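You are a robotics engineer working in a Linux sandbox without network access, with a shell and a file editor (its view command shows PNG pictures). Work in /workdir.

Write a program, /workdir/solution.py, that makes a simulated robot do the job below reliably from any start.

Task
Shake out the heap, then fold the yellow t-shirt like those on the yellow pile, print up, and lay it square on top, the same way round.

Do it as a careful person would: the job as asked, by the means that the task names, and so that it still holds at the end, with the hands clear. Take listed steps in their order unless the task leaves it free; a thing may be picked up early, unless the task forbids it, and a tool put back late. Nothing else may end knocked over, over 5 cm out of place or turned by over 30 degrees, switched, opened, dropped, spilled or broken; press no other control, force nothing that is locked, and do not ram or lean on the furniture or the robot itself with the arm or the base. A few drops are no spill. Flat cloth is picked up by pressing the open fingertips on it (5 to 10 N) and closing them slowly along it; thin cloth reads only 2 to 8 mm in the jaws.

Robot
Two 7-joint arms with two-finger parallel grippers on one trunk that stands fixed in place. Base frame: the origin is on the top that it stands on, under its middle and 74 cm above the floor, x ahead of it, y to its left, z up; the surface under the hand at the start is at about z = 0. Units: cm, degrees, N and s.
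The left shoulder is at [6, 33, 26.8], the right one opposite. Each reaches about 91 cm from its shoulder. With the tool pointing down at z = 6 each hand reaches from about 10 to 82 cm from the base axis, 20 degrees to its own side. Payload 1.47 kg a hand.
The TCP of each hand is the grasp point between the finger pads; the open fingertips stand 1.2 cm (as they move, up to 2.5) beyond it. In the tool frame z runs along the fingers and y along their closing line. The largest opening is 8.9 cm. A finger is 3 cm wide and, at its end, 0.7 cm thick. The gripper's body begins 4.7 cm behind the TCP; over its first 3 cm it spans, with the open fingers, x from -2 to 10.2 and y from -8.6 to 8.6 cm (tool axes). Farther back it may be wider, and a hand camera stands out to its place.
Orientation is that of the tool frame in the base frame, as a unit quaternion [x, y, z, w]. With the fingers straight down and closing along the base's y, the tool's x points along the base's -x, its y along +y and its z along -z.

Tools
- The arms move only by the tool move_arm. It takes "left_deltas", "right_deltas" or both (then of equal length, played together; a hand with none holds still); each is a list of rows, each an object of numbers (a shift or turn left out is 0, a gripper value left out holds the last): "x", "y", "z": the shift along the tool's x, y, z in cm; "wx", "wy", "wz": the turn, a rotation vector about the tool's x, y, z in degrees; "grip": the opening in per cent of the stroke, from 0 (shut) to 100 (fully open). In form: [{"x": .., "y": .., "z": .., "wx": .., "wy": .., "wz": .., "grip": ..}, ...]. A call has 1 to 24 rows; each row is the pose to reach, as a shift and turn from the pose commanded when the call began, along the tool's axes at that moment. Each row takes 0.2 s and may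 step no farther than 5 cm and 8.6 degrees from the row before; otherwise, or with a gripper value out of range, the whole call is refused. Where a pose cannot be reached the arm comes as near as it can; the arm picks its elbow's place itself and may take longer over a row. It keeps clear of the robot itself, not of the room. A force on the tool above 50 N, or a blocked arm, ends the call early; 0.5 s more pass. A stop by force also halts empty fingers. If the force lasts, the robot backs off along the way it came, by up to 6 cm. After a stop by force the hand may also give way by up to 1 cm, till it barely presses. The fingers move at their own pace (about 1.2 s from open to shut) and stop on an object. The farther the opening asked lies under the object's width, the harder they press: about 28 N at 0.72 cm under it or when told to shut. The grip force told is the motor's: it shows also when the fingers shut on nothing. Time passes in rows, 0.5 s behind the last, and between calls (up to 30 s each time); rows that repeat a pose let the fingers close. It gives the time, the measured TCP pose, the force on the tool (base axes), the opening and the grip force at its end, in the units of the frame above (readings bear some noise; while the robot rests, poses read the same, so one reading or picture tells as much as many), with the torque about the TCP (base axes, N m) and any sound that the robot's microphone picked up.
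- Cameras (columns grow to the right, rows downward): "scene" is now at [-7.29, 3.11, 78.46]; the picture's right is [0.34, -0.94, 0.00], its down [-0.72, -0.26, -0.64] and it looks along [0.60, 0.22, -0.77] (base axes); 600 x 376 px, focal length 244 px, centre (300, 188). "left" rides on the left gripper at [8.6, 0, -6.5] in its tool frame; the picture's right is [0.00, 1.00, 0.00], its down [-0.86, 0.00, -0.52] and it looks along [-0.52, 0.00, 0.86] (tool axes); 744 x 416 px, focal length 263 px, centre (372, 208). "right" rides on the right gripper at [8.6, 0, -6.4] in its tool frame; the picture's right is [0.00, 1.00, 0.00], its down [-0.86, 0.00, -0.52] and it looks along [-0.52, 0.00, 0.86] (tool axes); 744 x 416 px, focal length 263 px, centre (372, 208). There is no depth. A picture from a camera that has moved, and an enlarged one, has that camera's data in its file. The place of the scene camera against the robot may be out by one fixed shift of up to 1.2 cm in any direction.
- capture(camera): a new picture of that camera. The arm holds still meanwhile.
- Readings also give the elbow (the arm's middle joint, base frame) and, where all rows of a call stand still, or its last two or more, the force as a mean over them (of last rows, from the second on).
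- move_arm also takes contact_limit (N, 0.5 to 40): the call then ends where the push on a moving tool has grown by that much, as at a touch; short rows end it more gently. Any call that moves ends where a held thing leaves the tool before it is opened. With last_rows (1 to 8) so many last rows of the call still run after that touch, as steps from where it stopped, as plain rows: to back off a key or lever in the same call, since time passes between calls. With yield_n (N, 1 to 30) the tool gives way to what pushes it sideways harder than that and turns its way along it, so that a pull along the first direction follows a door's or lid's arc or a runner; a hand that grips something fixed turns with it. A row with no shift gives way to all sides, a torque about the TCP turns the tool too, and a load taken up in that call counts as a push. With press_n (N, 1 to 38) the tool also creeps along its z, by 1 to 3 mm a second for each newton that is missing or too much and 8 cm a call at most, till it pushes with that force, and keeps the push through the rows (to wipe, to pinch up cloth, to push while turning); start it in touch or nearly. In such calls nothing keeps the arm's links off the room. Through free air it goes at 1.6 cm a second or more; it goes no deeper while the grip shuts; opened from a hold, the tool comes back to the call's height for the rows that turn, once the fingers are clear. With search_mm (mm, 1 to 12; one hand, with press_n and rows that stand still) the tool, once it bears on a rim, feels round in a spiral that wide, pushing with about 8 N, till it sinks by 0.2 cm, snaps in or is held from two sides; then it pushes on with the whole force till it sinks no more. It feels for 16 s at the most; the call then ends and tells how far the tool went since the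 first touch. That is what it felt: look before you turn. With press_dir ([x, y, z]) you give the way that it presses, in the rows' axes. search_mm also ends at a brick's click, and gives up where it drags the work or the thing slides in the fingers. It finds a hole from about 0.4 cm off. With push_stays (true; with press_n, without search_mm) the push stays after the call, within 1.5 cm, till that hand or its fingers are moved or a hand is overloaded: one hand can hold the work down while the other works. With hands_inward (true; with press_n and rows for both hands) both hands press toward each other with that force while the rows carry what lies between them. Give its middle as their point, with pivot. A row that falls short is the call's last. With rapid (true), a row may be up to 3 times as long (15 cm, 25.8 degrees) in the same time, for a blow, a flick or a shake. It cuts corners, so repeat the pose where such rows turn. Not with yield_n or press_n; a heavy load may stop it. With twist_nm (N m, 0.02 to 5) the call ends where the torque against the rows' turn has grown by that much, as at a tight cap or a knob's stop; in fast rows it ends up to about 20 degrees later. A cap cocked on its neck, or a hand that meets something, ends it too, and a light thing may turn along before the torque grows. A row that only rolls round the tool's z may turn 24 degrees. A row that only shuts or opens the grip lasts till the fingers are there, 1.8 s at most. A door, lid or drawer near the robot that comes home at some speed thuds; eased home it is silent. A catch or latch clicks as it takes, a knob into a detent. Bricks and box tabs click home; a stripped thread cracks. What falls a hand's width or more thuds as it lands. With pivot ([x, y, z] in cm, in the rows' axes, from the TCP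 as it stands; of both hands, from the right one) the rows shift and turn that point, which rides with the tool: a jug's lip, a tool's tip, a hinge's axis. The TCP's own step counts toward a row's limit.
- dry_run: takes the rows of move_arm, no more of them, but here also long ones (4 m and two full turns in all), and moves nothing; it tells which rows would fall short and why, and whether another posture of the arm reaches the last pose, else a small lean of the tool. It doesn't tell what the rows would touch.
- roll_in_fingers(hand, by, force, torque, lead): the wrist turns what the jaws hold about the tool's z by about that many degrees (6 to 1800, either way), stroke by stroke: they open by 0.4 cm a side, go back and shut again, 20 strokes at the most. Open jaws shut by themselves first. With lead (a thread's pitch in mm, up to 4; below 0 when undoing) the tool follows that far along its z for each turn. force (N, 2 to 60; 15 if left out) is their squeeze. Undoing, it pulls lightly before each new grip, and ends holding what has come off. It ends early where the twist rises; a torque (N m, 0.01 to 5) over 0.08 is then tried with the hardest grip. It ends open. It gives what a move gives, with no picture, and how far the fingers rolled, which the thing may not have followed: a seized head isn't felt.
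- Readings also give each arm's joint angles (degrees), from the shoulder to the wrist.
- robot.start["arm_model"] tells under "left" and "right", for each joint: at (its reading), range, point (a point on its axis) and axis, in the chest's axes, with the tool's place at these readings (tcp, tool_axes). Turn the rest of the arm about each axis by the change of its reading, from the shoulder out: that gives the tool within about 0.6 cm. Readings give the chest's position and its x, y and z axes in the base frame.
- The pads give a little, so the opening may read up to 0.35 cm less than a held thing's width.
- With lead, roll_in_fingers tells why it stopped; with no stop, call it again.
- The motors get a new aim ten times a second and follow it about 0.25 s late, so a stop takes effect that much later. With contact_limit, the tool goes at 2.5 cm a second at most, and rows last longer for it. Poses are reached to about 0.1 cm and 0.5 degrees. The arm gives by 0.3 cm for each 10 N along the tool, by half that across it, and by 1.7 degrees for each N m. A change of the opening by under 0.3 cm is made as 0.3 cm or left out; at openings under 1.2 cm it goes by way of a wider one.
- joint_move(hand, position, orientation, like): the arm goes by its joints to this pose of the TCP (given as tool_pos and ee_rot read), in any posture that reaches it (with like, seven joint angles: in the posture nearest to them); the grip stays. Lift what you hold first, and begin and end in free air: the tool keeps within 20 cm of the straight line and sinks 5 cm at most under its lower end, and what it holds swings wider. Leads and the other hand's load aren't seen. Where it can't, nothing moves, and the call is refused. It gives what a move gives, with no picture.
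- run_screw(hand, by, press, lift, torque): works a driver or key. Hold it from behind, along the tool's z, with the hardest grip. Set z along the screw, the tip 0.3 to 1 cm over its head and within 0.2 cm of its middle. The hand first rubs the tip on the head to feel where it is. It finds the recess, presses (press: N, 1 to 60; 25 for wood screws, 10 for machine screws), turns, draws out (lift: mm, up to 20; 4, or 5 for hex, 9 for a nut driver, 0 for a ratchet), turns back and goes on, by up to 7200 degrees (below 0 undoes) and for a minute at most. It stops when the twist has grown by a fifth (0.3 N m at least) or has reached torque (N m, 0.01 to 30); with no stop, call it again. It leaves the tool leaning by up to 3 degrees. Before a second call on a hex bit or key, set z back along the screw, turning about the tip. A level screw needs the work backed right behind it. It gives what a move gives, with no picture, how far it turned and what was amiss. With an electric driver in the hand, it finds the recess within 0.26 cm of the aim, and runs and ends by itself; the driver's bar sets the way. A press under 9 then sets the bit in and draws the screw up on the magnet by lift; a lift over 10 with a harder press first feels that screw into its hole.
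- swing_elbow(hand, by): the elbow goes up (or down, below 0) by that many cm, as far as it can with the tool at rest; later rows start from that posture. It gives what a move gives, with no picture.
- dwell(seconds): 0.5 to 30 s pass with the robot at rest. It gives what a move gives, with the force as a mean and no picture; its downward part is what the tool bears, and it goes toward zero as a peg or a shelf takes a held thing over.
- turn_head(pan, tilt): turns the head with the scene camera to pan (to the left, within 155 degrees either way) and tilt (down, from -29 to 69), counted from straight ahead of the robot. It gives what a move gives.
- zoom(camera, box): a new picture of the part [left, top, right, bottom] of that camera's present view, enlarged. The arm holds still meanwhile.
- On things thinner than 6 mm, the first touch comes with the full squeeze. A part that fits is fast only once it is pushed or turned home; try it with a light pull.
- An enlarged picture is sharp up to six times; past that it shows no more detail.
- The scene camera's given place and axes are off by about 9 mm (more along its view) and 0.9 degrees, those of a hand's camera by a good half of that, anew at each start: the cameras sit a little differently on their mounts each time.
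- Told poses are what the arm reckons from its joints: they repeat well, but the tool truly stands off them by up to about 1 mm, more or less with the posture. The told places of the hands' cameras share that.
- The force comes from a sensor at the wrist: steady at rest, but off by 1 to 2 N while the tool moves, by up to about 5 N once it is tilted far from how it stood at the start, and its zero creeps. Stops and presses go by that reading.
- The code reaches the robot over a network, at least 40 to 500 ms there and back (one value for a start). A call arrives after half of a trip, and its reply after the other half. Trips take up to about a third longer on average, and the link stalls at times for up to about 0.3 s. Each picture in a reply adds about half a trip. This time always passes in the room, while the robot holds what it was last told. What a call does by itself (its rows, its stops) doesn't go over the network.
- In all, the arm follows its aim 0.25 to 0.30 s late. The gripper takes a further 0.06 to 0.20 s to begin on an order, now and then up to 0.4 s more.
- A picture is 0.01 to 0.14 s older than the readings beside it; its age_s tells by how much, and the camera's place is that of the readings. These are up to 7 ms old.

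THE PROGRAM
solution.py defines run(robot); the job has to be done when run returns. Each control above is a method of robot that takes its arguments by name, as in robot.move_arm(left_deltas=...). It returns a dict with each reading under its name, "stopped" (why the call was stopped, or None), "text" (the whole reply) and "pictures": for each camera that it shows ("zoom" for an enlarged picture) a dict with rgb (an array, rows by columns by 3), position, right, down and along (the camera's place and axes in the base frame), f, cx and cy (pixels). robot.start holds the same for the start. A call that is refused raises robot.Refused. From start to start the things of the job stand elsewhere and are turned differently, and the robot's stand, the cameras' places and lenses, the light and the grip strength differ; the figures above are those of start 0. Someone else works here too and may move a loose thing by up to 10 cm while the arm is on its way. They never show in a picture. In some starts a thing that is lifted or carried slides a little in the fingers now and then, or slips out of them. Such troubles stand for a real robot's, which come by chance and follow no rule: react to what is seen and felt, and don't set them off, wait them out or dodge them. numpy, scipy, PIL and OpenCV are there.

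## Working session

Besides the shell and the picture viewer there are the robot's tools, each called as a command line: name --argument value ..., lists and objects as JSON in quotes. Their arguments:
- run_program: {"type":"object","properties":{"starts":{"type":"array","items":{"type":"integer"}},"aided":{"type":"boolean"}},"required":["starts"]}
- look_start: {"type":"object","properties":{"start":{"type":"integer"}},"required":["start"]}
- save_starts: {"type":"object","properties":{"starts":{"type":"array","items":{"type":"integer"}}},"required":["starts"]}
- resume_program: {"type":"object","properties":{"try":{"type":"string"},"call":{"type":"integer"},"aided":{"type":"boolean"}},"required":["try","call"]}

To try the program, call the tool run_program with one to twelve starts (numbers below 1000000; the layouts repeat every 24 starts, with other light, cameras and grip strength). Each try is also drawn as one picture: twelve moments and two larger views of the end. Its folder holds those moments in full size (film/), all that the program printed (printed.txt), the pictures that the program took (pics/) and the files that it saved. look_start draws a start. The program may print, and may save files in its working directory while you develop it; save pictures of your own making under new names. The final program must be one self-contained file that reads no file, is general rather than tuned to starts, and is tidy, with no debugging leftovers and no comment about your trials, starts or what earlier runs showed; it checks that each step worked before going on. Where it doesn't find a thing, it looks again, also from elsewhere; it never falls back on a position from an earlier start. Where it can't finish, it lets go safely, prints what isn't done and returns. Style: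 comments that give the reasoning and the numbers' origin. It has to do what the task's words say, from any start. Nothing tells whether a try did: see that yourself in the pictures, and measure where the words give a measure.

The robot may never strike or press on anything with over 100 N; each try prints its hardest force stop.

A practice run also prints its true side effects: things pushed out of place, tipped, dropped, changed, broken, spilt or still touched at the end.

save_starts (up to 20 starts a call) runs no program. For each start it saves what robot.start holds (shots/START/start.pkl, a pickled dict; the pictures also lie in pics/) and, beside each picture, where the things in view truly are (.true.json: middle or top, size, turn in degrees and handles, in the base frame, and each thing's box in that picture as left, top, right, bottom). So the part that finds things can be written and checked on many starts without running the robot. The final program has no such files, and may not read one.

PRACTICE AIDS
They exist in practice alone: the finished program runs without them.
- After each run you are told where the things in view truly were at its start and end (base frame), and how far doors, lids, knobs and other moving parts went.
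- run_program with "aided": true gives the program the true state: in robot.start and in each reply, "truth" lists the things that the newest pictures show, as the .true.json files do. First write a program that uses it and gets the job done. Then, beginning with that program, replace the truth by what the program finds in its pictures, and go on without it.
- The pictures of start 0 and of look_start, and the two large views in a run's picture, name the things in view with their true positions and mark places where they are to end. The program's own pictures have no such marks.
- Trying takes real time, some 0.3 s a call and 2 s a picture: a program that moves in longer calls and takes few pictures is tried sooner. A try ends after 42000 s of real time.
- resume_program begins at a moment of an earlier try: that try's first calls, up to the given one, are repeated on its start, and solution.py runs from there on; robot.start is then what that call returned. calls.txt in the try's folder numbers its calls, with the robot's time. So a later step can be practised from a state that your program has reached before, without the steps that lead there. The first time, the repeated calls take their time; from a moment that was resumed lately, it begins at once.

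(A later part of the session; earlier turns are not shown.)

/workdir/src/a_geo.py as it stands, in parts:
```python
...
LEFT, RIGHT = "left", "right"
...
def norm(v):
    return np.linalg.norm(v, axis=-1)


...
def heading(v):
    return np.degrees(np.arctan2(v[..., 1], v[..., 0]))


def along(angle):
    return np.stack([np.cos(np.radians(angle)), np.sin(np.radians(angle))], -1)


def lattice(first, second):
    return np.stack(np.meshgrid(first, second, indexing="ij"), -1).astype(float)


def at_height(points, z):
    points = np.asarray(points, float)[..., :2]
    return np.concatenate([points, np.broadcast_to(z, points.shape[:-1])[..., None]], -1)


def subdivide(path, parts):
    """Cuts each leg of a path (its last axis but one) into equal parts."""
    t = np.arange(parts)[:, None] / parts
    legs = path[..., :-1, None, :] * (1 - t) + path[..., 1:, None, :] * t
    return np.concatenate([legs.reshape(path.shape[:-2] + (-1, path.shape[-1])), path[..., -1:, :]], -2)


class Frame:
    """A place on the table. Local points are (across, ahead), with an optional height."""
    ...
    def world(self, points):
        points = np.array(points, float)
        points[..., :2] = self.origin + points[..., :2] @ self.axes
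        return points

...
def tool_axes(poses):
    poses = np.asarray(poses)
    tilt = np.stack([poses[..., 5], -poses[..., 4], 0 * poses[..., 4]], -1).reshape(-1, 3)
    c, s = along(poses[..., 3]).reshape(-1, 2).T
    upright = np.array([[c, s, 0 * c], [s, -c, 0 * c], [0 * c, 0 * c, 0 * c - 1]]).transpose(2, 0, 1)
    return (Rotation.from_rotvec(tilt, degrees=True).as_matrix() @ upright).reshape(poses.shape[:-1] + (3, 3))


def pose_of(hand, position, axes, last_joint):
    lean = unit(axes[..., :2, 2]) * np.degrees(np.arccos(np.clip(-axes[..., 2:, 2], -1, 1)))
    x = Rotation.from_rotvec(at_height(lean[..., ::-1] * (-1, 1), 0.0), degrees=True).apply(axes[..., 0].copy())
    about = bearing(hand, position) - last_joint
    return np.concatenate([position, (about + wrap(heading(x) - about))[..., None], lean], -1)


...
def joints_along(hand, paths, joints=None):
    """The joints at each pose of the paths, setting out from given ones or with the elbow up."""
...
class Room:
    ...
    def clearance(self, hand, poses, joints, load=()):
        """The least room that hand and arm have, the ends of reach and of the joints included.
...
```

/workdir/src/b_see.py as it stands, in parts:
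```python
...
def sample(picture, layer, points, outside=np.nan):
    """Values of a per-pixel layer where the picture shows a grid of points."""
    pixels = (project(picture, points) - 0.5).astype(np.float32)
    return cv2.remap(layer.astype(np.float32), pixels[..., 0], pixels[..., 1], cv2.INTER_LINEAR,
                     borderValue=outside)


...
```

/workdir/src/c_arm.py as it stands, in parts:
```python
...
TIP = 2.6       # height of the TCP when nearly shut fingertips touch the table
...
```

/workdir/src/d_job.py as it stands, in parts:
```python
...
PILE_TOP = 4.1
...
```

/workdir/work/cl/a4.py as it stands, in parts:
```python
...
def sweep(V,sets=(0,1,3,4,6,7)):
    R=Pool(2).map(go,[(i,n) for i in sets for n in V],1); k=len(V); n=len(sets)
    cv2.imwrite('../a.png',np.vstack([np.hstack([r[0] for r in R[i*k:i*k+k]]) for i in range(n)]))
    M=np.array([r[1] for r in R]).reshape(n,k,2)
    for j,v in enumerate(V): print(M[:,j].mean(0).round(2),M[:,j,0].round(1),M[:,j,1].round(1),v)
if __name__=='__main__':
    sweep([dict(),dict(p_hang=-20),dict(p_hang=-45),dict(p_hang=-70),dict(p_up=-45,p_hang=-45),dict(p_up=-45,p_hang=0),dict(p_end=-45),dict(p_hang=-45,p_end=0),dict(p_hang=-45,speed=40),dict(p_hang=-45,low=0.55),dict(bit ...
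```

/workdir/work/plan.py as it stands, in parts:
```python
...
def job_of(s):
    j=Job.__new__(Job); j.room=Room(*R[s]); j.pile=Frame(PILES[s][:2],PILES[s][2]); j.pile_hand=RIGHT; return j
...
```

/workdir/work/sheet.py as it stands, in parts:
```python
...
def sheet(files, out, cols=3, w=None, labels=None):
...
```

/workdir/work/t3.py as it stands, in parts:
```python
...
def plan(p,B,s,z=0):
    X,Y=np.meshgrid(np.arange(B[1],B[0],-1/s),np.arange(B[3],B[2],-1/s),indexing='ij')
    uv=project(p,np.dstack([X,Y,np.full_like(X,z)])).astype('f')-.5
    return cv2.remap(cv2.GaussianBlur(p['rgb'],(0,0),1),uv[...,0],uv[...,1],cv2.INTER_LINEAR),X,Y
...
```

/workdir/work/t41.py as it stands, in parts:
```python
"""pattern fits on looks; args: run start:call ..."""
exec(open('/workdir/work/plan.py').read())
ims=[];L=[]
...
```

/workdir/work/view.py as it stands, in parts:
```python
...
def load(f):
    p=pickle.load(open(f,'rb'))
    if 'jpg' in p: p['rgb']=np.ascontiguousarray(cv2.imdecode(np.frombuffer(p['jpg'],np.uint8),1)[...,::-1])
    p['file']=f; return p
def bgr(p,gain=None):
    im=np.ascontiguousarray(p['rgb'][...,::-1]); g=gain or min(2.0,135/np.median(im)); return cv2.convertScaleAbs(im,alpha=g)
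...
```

View /workdir/work/a.png

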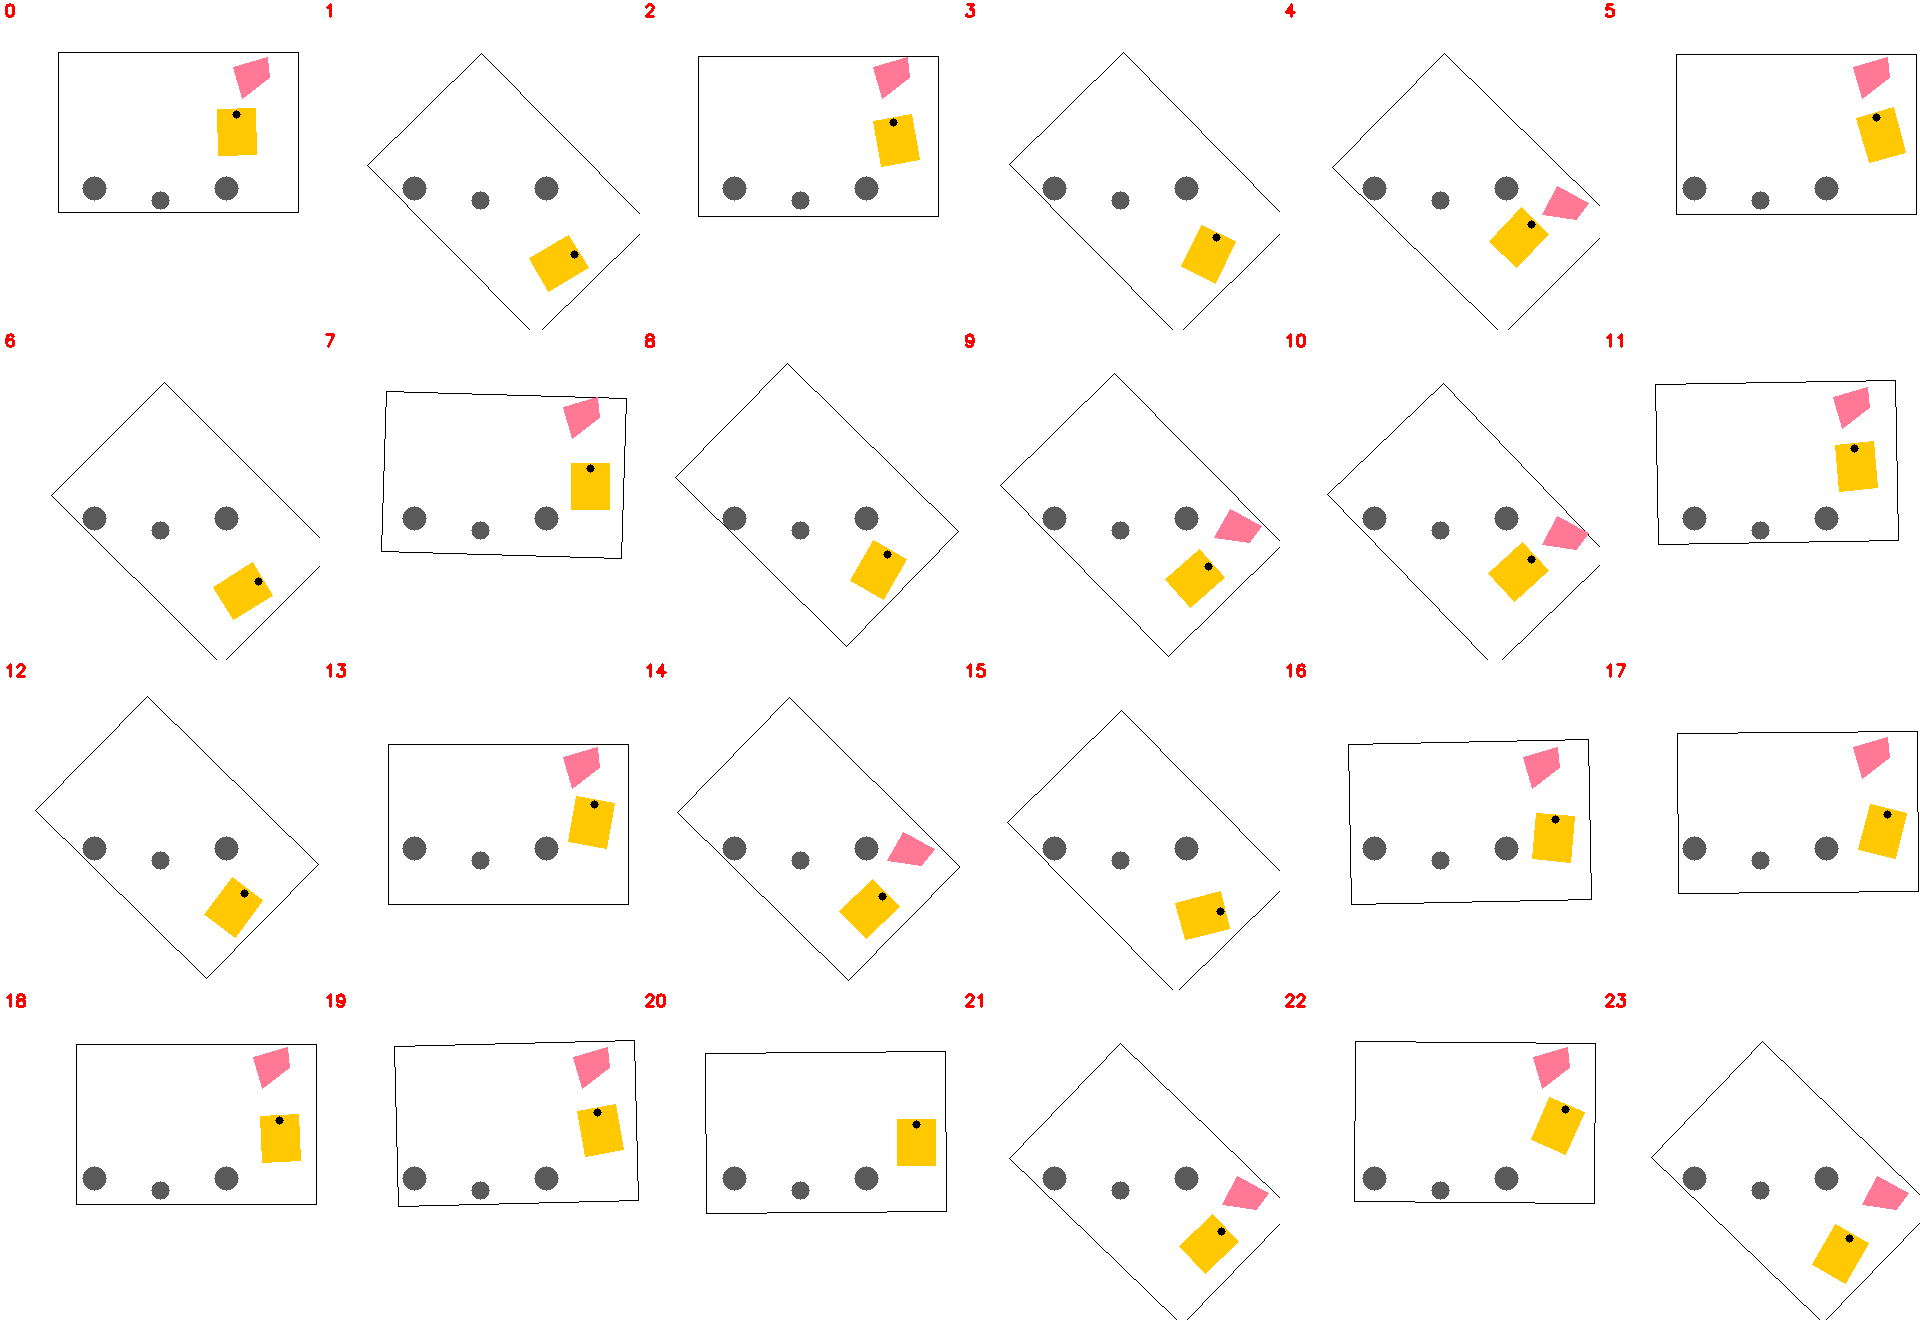

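```bash
cd /workdir; cat > work/t43.py <<'E'
exec(open('/workdir/work/plan.py').read())
def held(hand,points,angle,yaw,tip,lean):
    """exact: tool yawed, tipped about the closing line, then leaned about the across axis"""
    n=len(points); lean=np.broadcast_to(lean,n)
    R0=tool_axes(np.r_[0,0,0,angle+yaw,tip*along(angle+yaw)])
    R=Rotation.from_rotvec(np.outer(lean,np.r_[along(angle-90),0]),degrees=True).as_matrix()@R0
    P=pose_of(hand,points,R,np.zeros(n)); P[:,3]=np.degrees(np.unwrap(np.radians(P[:,3]))); return P
if __name__=='__main__':
  for s in range(24):
    j=job_of(s); end=-8.5; top=PILE_TOP+TIP; depth=19.3; back=end+depth+2
    lay=j.pile.world([(0,back+2,top+depth+3),(0,back,top+depth-0.5),(0,end+.5*depth,top+.7*depth-1),(0,end+2.5,top+3.3),(0,end,top+1),(0,end-4,top+3)])
    out=[]
    for L in ([45]*6,[60]*6,[75]*6,[50,50,50,25,10,10],[50,50,25,0,0,0]):
        best={}
        for yaw,tip in product((90,-90),(0,10,-10,20,-20,30,-30,40,-40)):
            P=subdivide(held(RIGHT,lay,j.pile.angle,yaw,tip,np.array(L,float)),2)
            r=j.room.clearance(RIGHT,P,joints_along(RIGHT,P)).min()
            best[abs(tip)]=max(best.get(abs(tip),(-99,)),(r,yaw,tip))
        ok=[(t,b) for t,b in sorted(best.items()) if b[0]>0.3]
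        b=ok[0][1] if ok else max(best.values())
        out.append(f'{b[0]:5.1f}/{b[1]:3d}/{b[2]:3d}')
    print(f'{s:2d}',*out,sep='  |')
E
python3 work/t43.py
```

```text
 0  |  1.2/-90/-40  |  2.0/-90/-40  |  1.6/-90/-40  |  0.9/-90/-30  |  0.6/-90/-20
 1  |  5.1/-90/  0  |  5.3/-90/  0  |  5.3/-90/  0  |  5.1/-90/  0  |  5.2/-90/  0
 2  |  1.5/-90/-10  |  2.1/-90/-10  |  2.7/-90/-10  |  1.8/-90/-10  |  2.7/-90/-10
 3  |  2.4/ 90/  0  |  0.9/ 90/  0  |  3.4/ 90/-10  |  5.1/ 90/  0  |  5.3/ 90/  0
 4  |  4.6/-90/  0  |  5.3/-90/  0  |  5.3/-90/  0  |  5.3/-90/  0  |  5.3/-90/  0
 5  |  2.1/-90/  0  |  1.8/-90/  0  |  1.6/-90/  0  |  3.2/-90/  0  |  3.5/-90/  0
 6  |  5.3/-90/  0  |  5.3/-90/  0  |  5.3/-90/  0  |  5.3/-90/  0  |  5.3/-90/  0
 7  |  1.1/-90/  0  |  1.7/-90/  0  |  2.0/-90/  0  |  0.5/-90/  0  |  1.0/-90/  0
 8  |  1.8/ 90/  0  |  1.2/ 90/  0  |  0.5/ 90/  0  |  3.5/ 90/  0  |  4.1/ 90/  0
 9  |  5.3/ 90/  0  |  5.3/ 90/  0  |  5.3/ 90/  0  |  5.3/ 90/  0  |  5.3/ 90/  0
10  |  3.9/-90/  0  |  5.3/-90/  0  |  5.3/-90/  0  |  5.1/-90/  0  |  5.1/-90/  0
11  |  3.3/-90/-20  |  1.0/-90/-10  |  1.7/-90/-10  |  1.4/-90/-10  |  0.3/-90/  0
12  |  4.5/ 90/  0  |  4.3/ 90/  0  |  4.1/ 90/  0  |  5.3/ 90/  0  |  5.3/ 90/  0
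13  |  2.6/-90/-10  |  3.2/-90/-10  |  0.4/-90/  0  |  2.0/-90/-10  |  2.6/-90/-10
14  |  5.3/ 90/  0  |  5.3/ 90/  0  |  5.3/ 90/  0  |  5.3/ 90/  0  |  5.3/ 90/  0
15  |  3.6/-90/  0  |  4.1/-90/  0  |  4.5/-90/  0  |  3.8/-90/  0  |  3.8/-90/  0
16  |  4.0/-90/  0  |  3.8/-90/  0  |  3.3/-90/  0  |  1.4/-90/  0  |  1.0/-90/  0
17  |  3.5/-90/  0  |  4.2/-90/  0  |  4.3/-90/  0  |  2.5/-90/  0  |  2.8/-90/  0
18  |  5.1/-90/  0  |  5.7/-90/  0  |  6.0/-90/  0  |  4.3/-90/  0  |  4.7/-90/  0
19  |  4.8/-90/  0  |  4.6/-90/  0  |  4.5/-90/  0  |  5.3/-90/  0  |  5.5/-90/  0
20  |  3.0/-90/  0  |  3.7/-90/  0  |  3.7/-90/  0  |  2.5/-90/  0  |  2.9/-90/  0
21  |  5.3/-90/  0  |  5.3/-90/  0  |  5.3/-90/  0  |  5.3/-90/  0  |  5.3/-90/  0
22  |  1.0/-90/-20  |  1.5/-90/-20  |  0.8/-90/-10  |  0.6/-90/  0  |  1.2/-90/  0
23  |  4.7/ 90/  0  |  0.6/ 90/  0  |  1.4/ 90/-20  |  4.1/ 90/  0  |  5.1/ 90/  0
```

```bash
cd /workdir/work/cl; cat > a5.py <<'E'
from a4 import *
if __name__=='__main__':
    sweep([dict(),dict(p_hang=-45),dict(p_up=-45,p_hang=-45),dict(p_up=-45,p_hang=0),dict(p_up=-45,p_hang=-45,p_end=0),dict(p_up=-30,p_hang=-30),dict(p_hang=-70),dict(p_hang=-70,p_end=0),dict(p_up=-60,p_hang=-60,p_end=-10)])
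E
time python3 a5.py
```

```text
[2.3 2.8] [1.4 3.3 2.3 2.5 2.8 1.5] [-0.2  0.8  7.2  5.4  1.8  1.8] {}
[ 1.73 -0.55] [1.5 2.1 1.9 1.4 1.9 1.5] [-1.4  0.2 -1.6 -0.7 -0.6  0.8] {'p_hang': -45}
[ 1.84 -0.64] [2.  2.4 2.1 1.5 1.8 1.3] [-2.7  0.4 -1.2 -1.5  0.6  0.6] {'p_up': -45, 'p_hang': -45}
[2.14 0.3 ] [2.2 2.9 1.5 1.7 2.5 2.2] [-0.9  0.6 -1.2 -0.5  2.4  1.3] {'p_up': -45, 'p_hang': 0}
[ 2.08 -0.39] [2.3 2.9 1.7 1.8 2.2 1.7] [-2.6 -0.1 -1.5  0.6  0.4  0.8] {'p_up': -45, 'p_hang': -45, 'p_end': 0}
[ 1.73 -0.23] [1.3 2.8 1.7 1.2 1.9 1.4] [-1.6  1.6 -1.1 -1.   0.   0.6] {'p_up': -30, 'p_hang': -30}
[ 1.86 -0.68] [1.8 2.  2.2 1.6 1.9 1.6] [-3.   1.4 -2.5 -0.4 -0.2  0.6] {'p_hang': -70}
[1.96 0.19] [1.7 3.  2.2 1.3 2.5 1. ] [-0.9  0.9 -0.6  0.8  0.5  0.3] {'p_hang': -70, 'p_end': 0}
[2.23 0.69] [2.  2.5 2.6 2.6 2.1 1.6] [-2.  -0.1 -0.9  6.2  0.1  0.9] {'p_up': -60, 'p_hang': -60, 'p_end': -10}
real	3m13.721s
user	6m22.174s
sys	0m0.253s
```

```bash
cd /workdir; for s in 11 19 21 23 10 16; do echo "== $s"; grep -h -E "FACE|<< measure_packet" runs/015_start$s/log.txt | tail -5 | cut -c1-220; done; grep -A22 ">> stack" runs/015_start11/log.txt | cut -c1-150 | head -60
```

```text
== 11
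   FACE [18.1, 5.6] -1.1 mis 0.4000000059604645 open [1, -1] neck 43.3 gap 0.8999999761581421 None True [-15.3, -15.4, -15.5, -18.2, -19.9] [16.5, 16.3, 16.1, 20.7, 17.0]
   FACE [17.8, 4.9] -0.8 mis 0.20000000298023224 open [-1] neck 43.6 gap 0.6000000238418579 None True [-15.1, -15.2, -15.4, -18.5, -20.1] [8.0, 8.2, 8.6, 8.7, 9.1]
   FACE [18.2, 4.8] 1.9 mis 0.30000001192092896 open [] neck 43.8 gap 0.5 None True [-8.6, -8.5, -8.6, -8.7, -9.2] [8.4, 8.4, 8.4, 9.0, 9.8]
<< measure_packet [31.4, -49.4] 0.7 18.3 21.5 0.9 print [0.0, -4.3] cpu 0.1
<< measure_packet [49.8, 5.2] -1.0 20.9 23.0 0.9 print [0.2, -4.0] cpu 0.1
== 19
   FACE [28.9, -12.4] 36.4 mis 0.6000000238418579 open [1, -1] neck 42.9 gap 1.899999976158142 None True [-15.8, -15.9, -15.8, -18.2, -16.6] [16.0, 16.0, 16.3, 22.7, 13.0]
   FACE [28.4, -13.2] 36.4 mis 0.30000001192092896 open [-1] neck 43.6 gap 0.5 None True [-15.5, -15.6, -15.4, -17.8, -17.2] [8.4, 8.5, 8.1, 8.5, 9.5]
   FACE [28.1, -12.9] 36.4 mis 0.20000000298023224 open [] neck 43.9 gap 0.699999988079071 None True [-8.1, -8.4, -8.5, -8.6, -8.9] [8.4, 8.5, 8.2, 8.5, 9.1]
<< measure_packet [31.9, -61.3] 5.6 18.2 21.4 0.9 print [-0.3, -4.3] cpu 0.1
<< measure_packet [53.1, 5.3] 30.5 22.0 24.0 0.7 print [0.7, -3.8] cpu 0.1
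== 21
   FACE [18.7, -8.8] 30.0 mis 0.6000000238418579 open [1, -1] neck 42.3 gap 2.0 None True [-15.5, -15.5, -15.0, -18.4, -15.5] [14.1, 16.1, 15.6, 18.0, 16.2]
   FACE [18.6, -9.4] 29.2 mis 0.4000000059604645 open [-1] neck 43.2 gap 1.2000000476837158 None True [-15.5, -15.8, -15.3, -19.2, -16.6] [8.3, 8.5, 8.4, 8.8, 9.3]
   FACE [18.5, -9.1] 29.6 mis 0.6000000238418579 open [] neck 43.2 gap 1.100000023841858 None True [-9.5, -9.6, -9.7, -9.6, -9.4] [8.6, 9.0, 8.9, 9.4, 9.8]
<< measure_packet [-27.9, -46.2] -45.3 18.5 21.5 0.9 print [-0.6, -3.9] cpu 0.2
<< measure_packet [46.8, 6.1] 32.5 24.8 23.3 0.9 print [-2.0, -3.6] cpu 0.1
== 23
   FACE [24.5, 21.4] -74.2 mis 0.4000000059604645 open [1, -1] neck 43.9 gap 0.800000011920929 None True [-15.6, -15.4, -16.0, -19.7, -18.2] [16.3, 15.9, 15.6, 18.2, 15.8]
   FACE [24.3, 21.4] -74.6 mis 0.4000000059604645 open [-1] neck 44.0 gap 0.800000011920929 None True [-14.4, -14.7, -15.4, -19.7, -17.5] [7.8, 8.3, 8.6, 9.0, 8.9]
   FACE [25.0, 21.1] -74.2 mis 0.4000000059604645 open [] neck 43.7 gap 0.699999988079071 None True [-8.2, -8.3, -8.6, -8.9, -9.0] [8.6, 9.1, 9.2, 9.5, 9.6]
<< measure_packet [-32.8, -39.1] -30.3 17.8 20.9 0.9 print [-0.4, -3.7] cpu 0.2
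<< measure_packet [33.9, -8.6] -73.7 22.7 22.4 0.9 print [-0.4, -3.9] cpu 0.1
== 10
<< measure_packet [-21.5, -40.2] -47.0 18.6 21.4 0.9 print [-0.7, -3.9] cpu 0.2
   FACE [50.3, 13.5] -118.5 mis 0.8999999761581421 open [1] neck 46.1 gap 10.600000381469727 its print does not show in its place False [-8.1, -8.4, -8.4, -8.8, -9.1] [0.0, 6.6, 11.8, 13.0, 10.7]
== 16
<< measure_packet [12.6, -56.8] -4.1 18.5 21.5 0.9 print [-0.3, -4.1] cpu 0.1
>> stack
>> take
[127 t=237.6 r=4888] move {'rapid': True} R 3 [39.8, 5.3, 12.0, 89.1, 0.3, 10.1] w 2.6 F [0.2, 0.6, 0.3] el 2 c 7.6 j [27, 12, 20, 124, 4, 37, -46] 
[128] pic 39 right TRUE [[57.5, 10.7, 0.2], [57.4, 0.9, 0.6], [53.8, 6.7, 0.5], [54.9, 3.5, 1.7]] [60.2, 5.6, 0.2] 0.3 3.4
   realign [39.7, 5.3] [0.2, 0.0] 1.0
[129 t=239.2 r=4906] move  R 4 [40.1, 5.4, 3.8, 89.0, 0.2, 10.1] w 4.0 F [0.0, 0.2, 0.3] el 3 c 7.2 j [32, 23, 15, 126, 3, 25, -46] 
[130 t=240.5 r=4950] move {'press_n': 7} R 3 [40.1, 5.5, 3.0, 88.9, 0.4, 10.1] w 4.0 F [0.1, -0.7, 2.8] el 3 c 6.9 j [32, 24, 15, 126, 2, 24, -46] 
[131 t=241.8 r=4991] move {'press_n': 7} R 3 [40.2, 5.5, 2.9, 89.1, 0.6, 10.1] w 4.0 F [0.4, -1.6, 5.4] el 3 c 6.8 j [32, 24, 14, 126, 2, 23, -46] 
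[132 t=243.6 r=5067] move {'press_n': 7} R 6 [42.1, 5.6, 3.1, 89.3, 0.5, 10.2] w 0.7 F [-1.3, -0.2, 7.3] el 3 c 7.3 j [31, 26, 14, 123, 2, 25, -47] 
[133 t=246.1 r=5158] move  R 9 [57.5, 4.9, 29.4, 88.6, -0.1, 9.8] w 0.6 F [0.3, 0.3, -0.7] el 1 c 3.9 j [24, 30, 14, 68, 1, 77, -53] 
[134] pic 40 right TRUE [[60.0, 8.1, 10.3], [54.7, 3.0, 9.9], [56.8, 6.5, 13.6], [56.9, 3.5, 13.3]] [59.4, 5.2, 7.5] 0.11 29.6
[135] pic 41 scene TRUE [[59.7, 8.3, 10.3], [54.9, 3.0, 9.9], [56.6, 6.5, 13.6], [56.9, 3.5, 13.3]] [58.9, 5.6, 7.4] 0.11 29.6
[136] pic 42 zoom TRUE [[61.2, 8.0, 10.5], [56.0, 2.9, 9.7], [57.8, 6.4, 13.5], [57.9, 3.4, 13.2]] [60.7, 5.2, 7.6] 0.12 29.6
[137 t=250.1 r=5304] move  R 14 [46.3, -49.2, 30.2, 90.6, -0.4, 9.9] w 0.6 F [-0.2, 0.3, -0.9] el 0 c 7.4 j [-11, -5, -15, 110, 8, 80, -118] 
[138] pic 43 right TRUE [[48.8, -45.7, 11.0], [43.8, -50.4, 10.5], [45.3, -47.3, 14.2], [45.6, -50.1, 13.9]] [47.4, -47.8, 8.2] 0.11 30.3
[139 t=251.9 r=5368] turn {'pan': -40.0, 'tilt': 58} 
[140] pic 44 scene TRUE [[49.0, -46.4, 11.0], [43.9, -51.2, 10.4], [45.6, -47.8, 14.0], [45.8, -50.6, 13.8]] [48.2, -49.0, 8.1] 0.11 30.3
[141] pic 45 zoom TRUE [[49.0, -46.6, 11.0], [43.9, -51.3, 10.4], [45.6, -47.9, 14.0], [45.8, -50.7, 13.8]] [48.3, -49.3, 8.1] 0.11 30.3
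[142 t=256.6 r=5585] move  R 14 [23.1, -49.6, 7.6, 91.0, 0.2, 10.1] w 0.6 F [1.3, 0.5, 1.2] el 6 c 3.5 j [-25, -27, -28, 167, -8, 45, -134] 
[143] pic 46 right TRUE [[40.0, -46.3, 5.7], [39.3, -52.9, 4.9], [36.9, -48.7, 5.4], [37.5, -51.2, 6.4]] [42.1, -49.9, 5.1] 0.27 8.4
[144 t=258.1 r=5676] turn {'pan': -60.0, 'tilt': 58} 
[145] pic 47 scene TRUE [[40.0, -46.3, 5.7], [39.3, -52.9, 4.9], [36.9, -48.8, 5.4], [37.5, -51.2, 6.4]] [42.1, -49.9, 5.1] 0.27 8.4
[146] pic 48 zoom TRUE [[40.0, -46.3, 5.7], [39.3, -52.9, 4.9], [36.9, -48.8, 5.4], [37.5, -51.2, 6.4]] [42.1, -49.9, 5.1] 0.27 8.4
```

```bash
cd /workdir; cat work/view.py | head -40; cat > work/t44.py <<'E'
"""top views of packets: args run regex starts"""
exec(open('/workdir/work/view.py').read())
r=int(sys.argv[1]); ims=[];L=[]; K=int(os.environ.get('K',10))
for s in sys.argv[3:]:
    for f in sorted(glob.glob(f'/workdir/runs/{r:03d}_start{s}/p*.pkl')):
        if re.search(sys.argv[2],os.path.basename(f)):
            p=load(f); t=p['truth'].get('yellow t-shirt'); piles=p['truth'].get('folded yellow t-shirt')
            if t:
                t=t[0]; c=np.array(t['centre'][:2]); n=np.array(t['neck'][:2]); fr=Frame(c,heading(n-c)); z=2.0
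                if piles and norm(np.array(piles[0]['centre'][:2])-c)<10: fr=Frame(piles[0]['centre'][:2],piles[0]['yaw']+90); z=6
            else: continue
            g=at_height(fr.world(lattice(np.arange(17,-17,-1/K),np.arange(-16,16,1/K))[...,::-1]),z)
            im=np.dstack([sample(p,bgr(p)[...,k],g,0) for k in range(3)]); im=np.clip(im*215/max(np.percentile(im[...,2],97),1),0,255).astype(np.uint8)
            if z>3: cv2.rectangle(im,(int(K*(16-9.45)),int(K*(17-11.45))),(int(K*(16+9.45)),int(K*(17+11.45))),(255,0,0),1)
            ims.append(im); L.append(f'{s}:{p["call"]} '+os.path.basename(f)[5:-4][:14]+f' z{t["top_z"]}')
print(len(ims)); sheet(ims,'work/a.png',int(os.environ.get('N',6)),None,L)
E
N=6 python3 work/t44.py 15 '(across-meas.*right|end2?-look_right)' 11 19 21 23
```

```text
import glob,pickle,re,sys,os
import numpy as np, cv2
sys.path.insert(0,'/workdir/work'); from sheet import *
exec(''.join(open('/workdir/src/'+f).read() for f in ('a_geo.py','b_see.py','b_see2.py','c_arm.py')))
def load(f):
    p=pickle.load(open(f,'rb'))
    if 'jpg' in p: p['rgb']=np.ascontiguousarray(cv2.imdecode(np.frombuffer(p['jpg'],np.uint8),1)[...,::-1])
    p['file']=f; return p
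def bgr(p,gain=None):
    im=np.ascontiguousarray(p['rgb'][...,::-1]); g=gain or min(2.0,135/np.median(im)); return cv2.convertScaleAbs(im,alpha=g)
def start_of(d): return int(re.search(r'start(\d+)',d).group(1))
def runs(r): return sorted(glob.glob(f'/workdir/runs/{r:03d}_*'),key=start_of)
def room_of(d):
    m=re.search(r'room (\S+) (\[.*?\]) (\[.*?\])',open(d+'/log.txt').read()); return Room(float(m.group(1)),eval(m.group(2)),eval(m.group(3)))
def dot(im,p,P,col=(0,0,255),r=3,z=0.3):
    P=np.array(P,float); P=P if len(P)==3 else np.r_[P,z]
    cv2.circle(im,tuple(project(p,P).astype(int)),r,col,-1)
def truth_dots(im,p):
    t=p['truth'].get('yellow t-shirt')
    if t:
        for i,c in enumerate(t[0]['own_corners']): dot(im,p,c,(0,0,255) if i<2 else (255,0,0))
        dot(im,p,t[0]['neck'],(0,255,0))
def presses(d):
    """(call, hand, pose, width, force, pose before, force before)"""
    L=[l for l in open(d+'/log.txt') if re.match(r'\[\d+ t=',l)]; out=[]
    pat=r'([LR]) \d+ (\[[^\]]*\]) w (\S+) F (\[[^\]]*\])'
    for a,b in zip(L,L[1:]):
        if 'press_n' in b:
            pre={m[0]:m for m in re.findall(pat,a)}; dt=float(re.search(r't=(\S+)',b).group(1))-float(re.search(r't=(\S+)',a).group(1))
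            for m in re.findall(pat,b):
                if m[0] in pre: out.append((int(b[1:b.index(' ')]),{'L':'left','R':'right'}[m[0]],np.array(eval(m[1])),float(m[2]),eval(m[3]),eval(pre[m[0]][1]),eval(pre[m[0]][3]),dt))
    return out
def plan_view(pa,sh=None,half=34,s=6,extra=()):
    cx,cy=pa.centre; im,_=topview(pa.picture,cx-half,cx+half,cy-half,cy+half,s,pa.z); im=cv2.convertScaleAbs(im,alpha=min(2.0,135/np.median(pa.picture['rgb'])))
    px=lambda P: np.stack([(cy+half-P[...,1])*s,(cx+half-P[...,0])*s],-1).astype(np.int32)
    if sh is not None: cv2.polylines(im,[px(sh.placed(PATTERN.outline))],True,(255,0,0),1)
    t=pa.picture.get('truth',{}); t=t.get('yellow t-shirt') if isinstance(t,dict) else None
    if t:
        for i,c in enumerate(t[0]['own_corners']+[t[0]['neck']]): cv2.circle(im,tuple(px(np.array(c[:2]))),3,[(0,0,255),(0,0,255),(255,0,255),(255,0,255),(0,255,0)][i],-1)
    for P in extra: cv2.circle(im,tuple(px(np.array(P[:2]))),5,(255,255,255),2)
11
```

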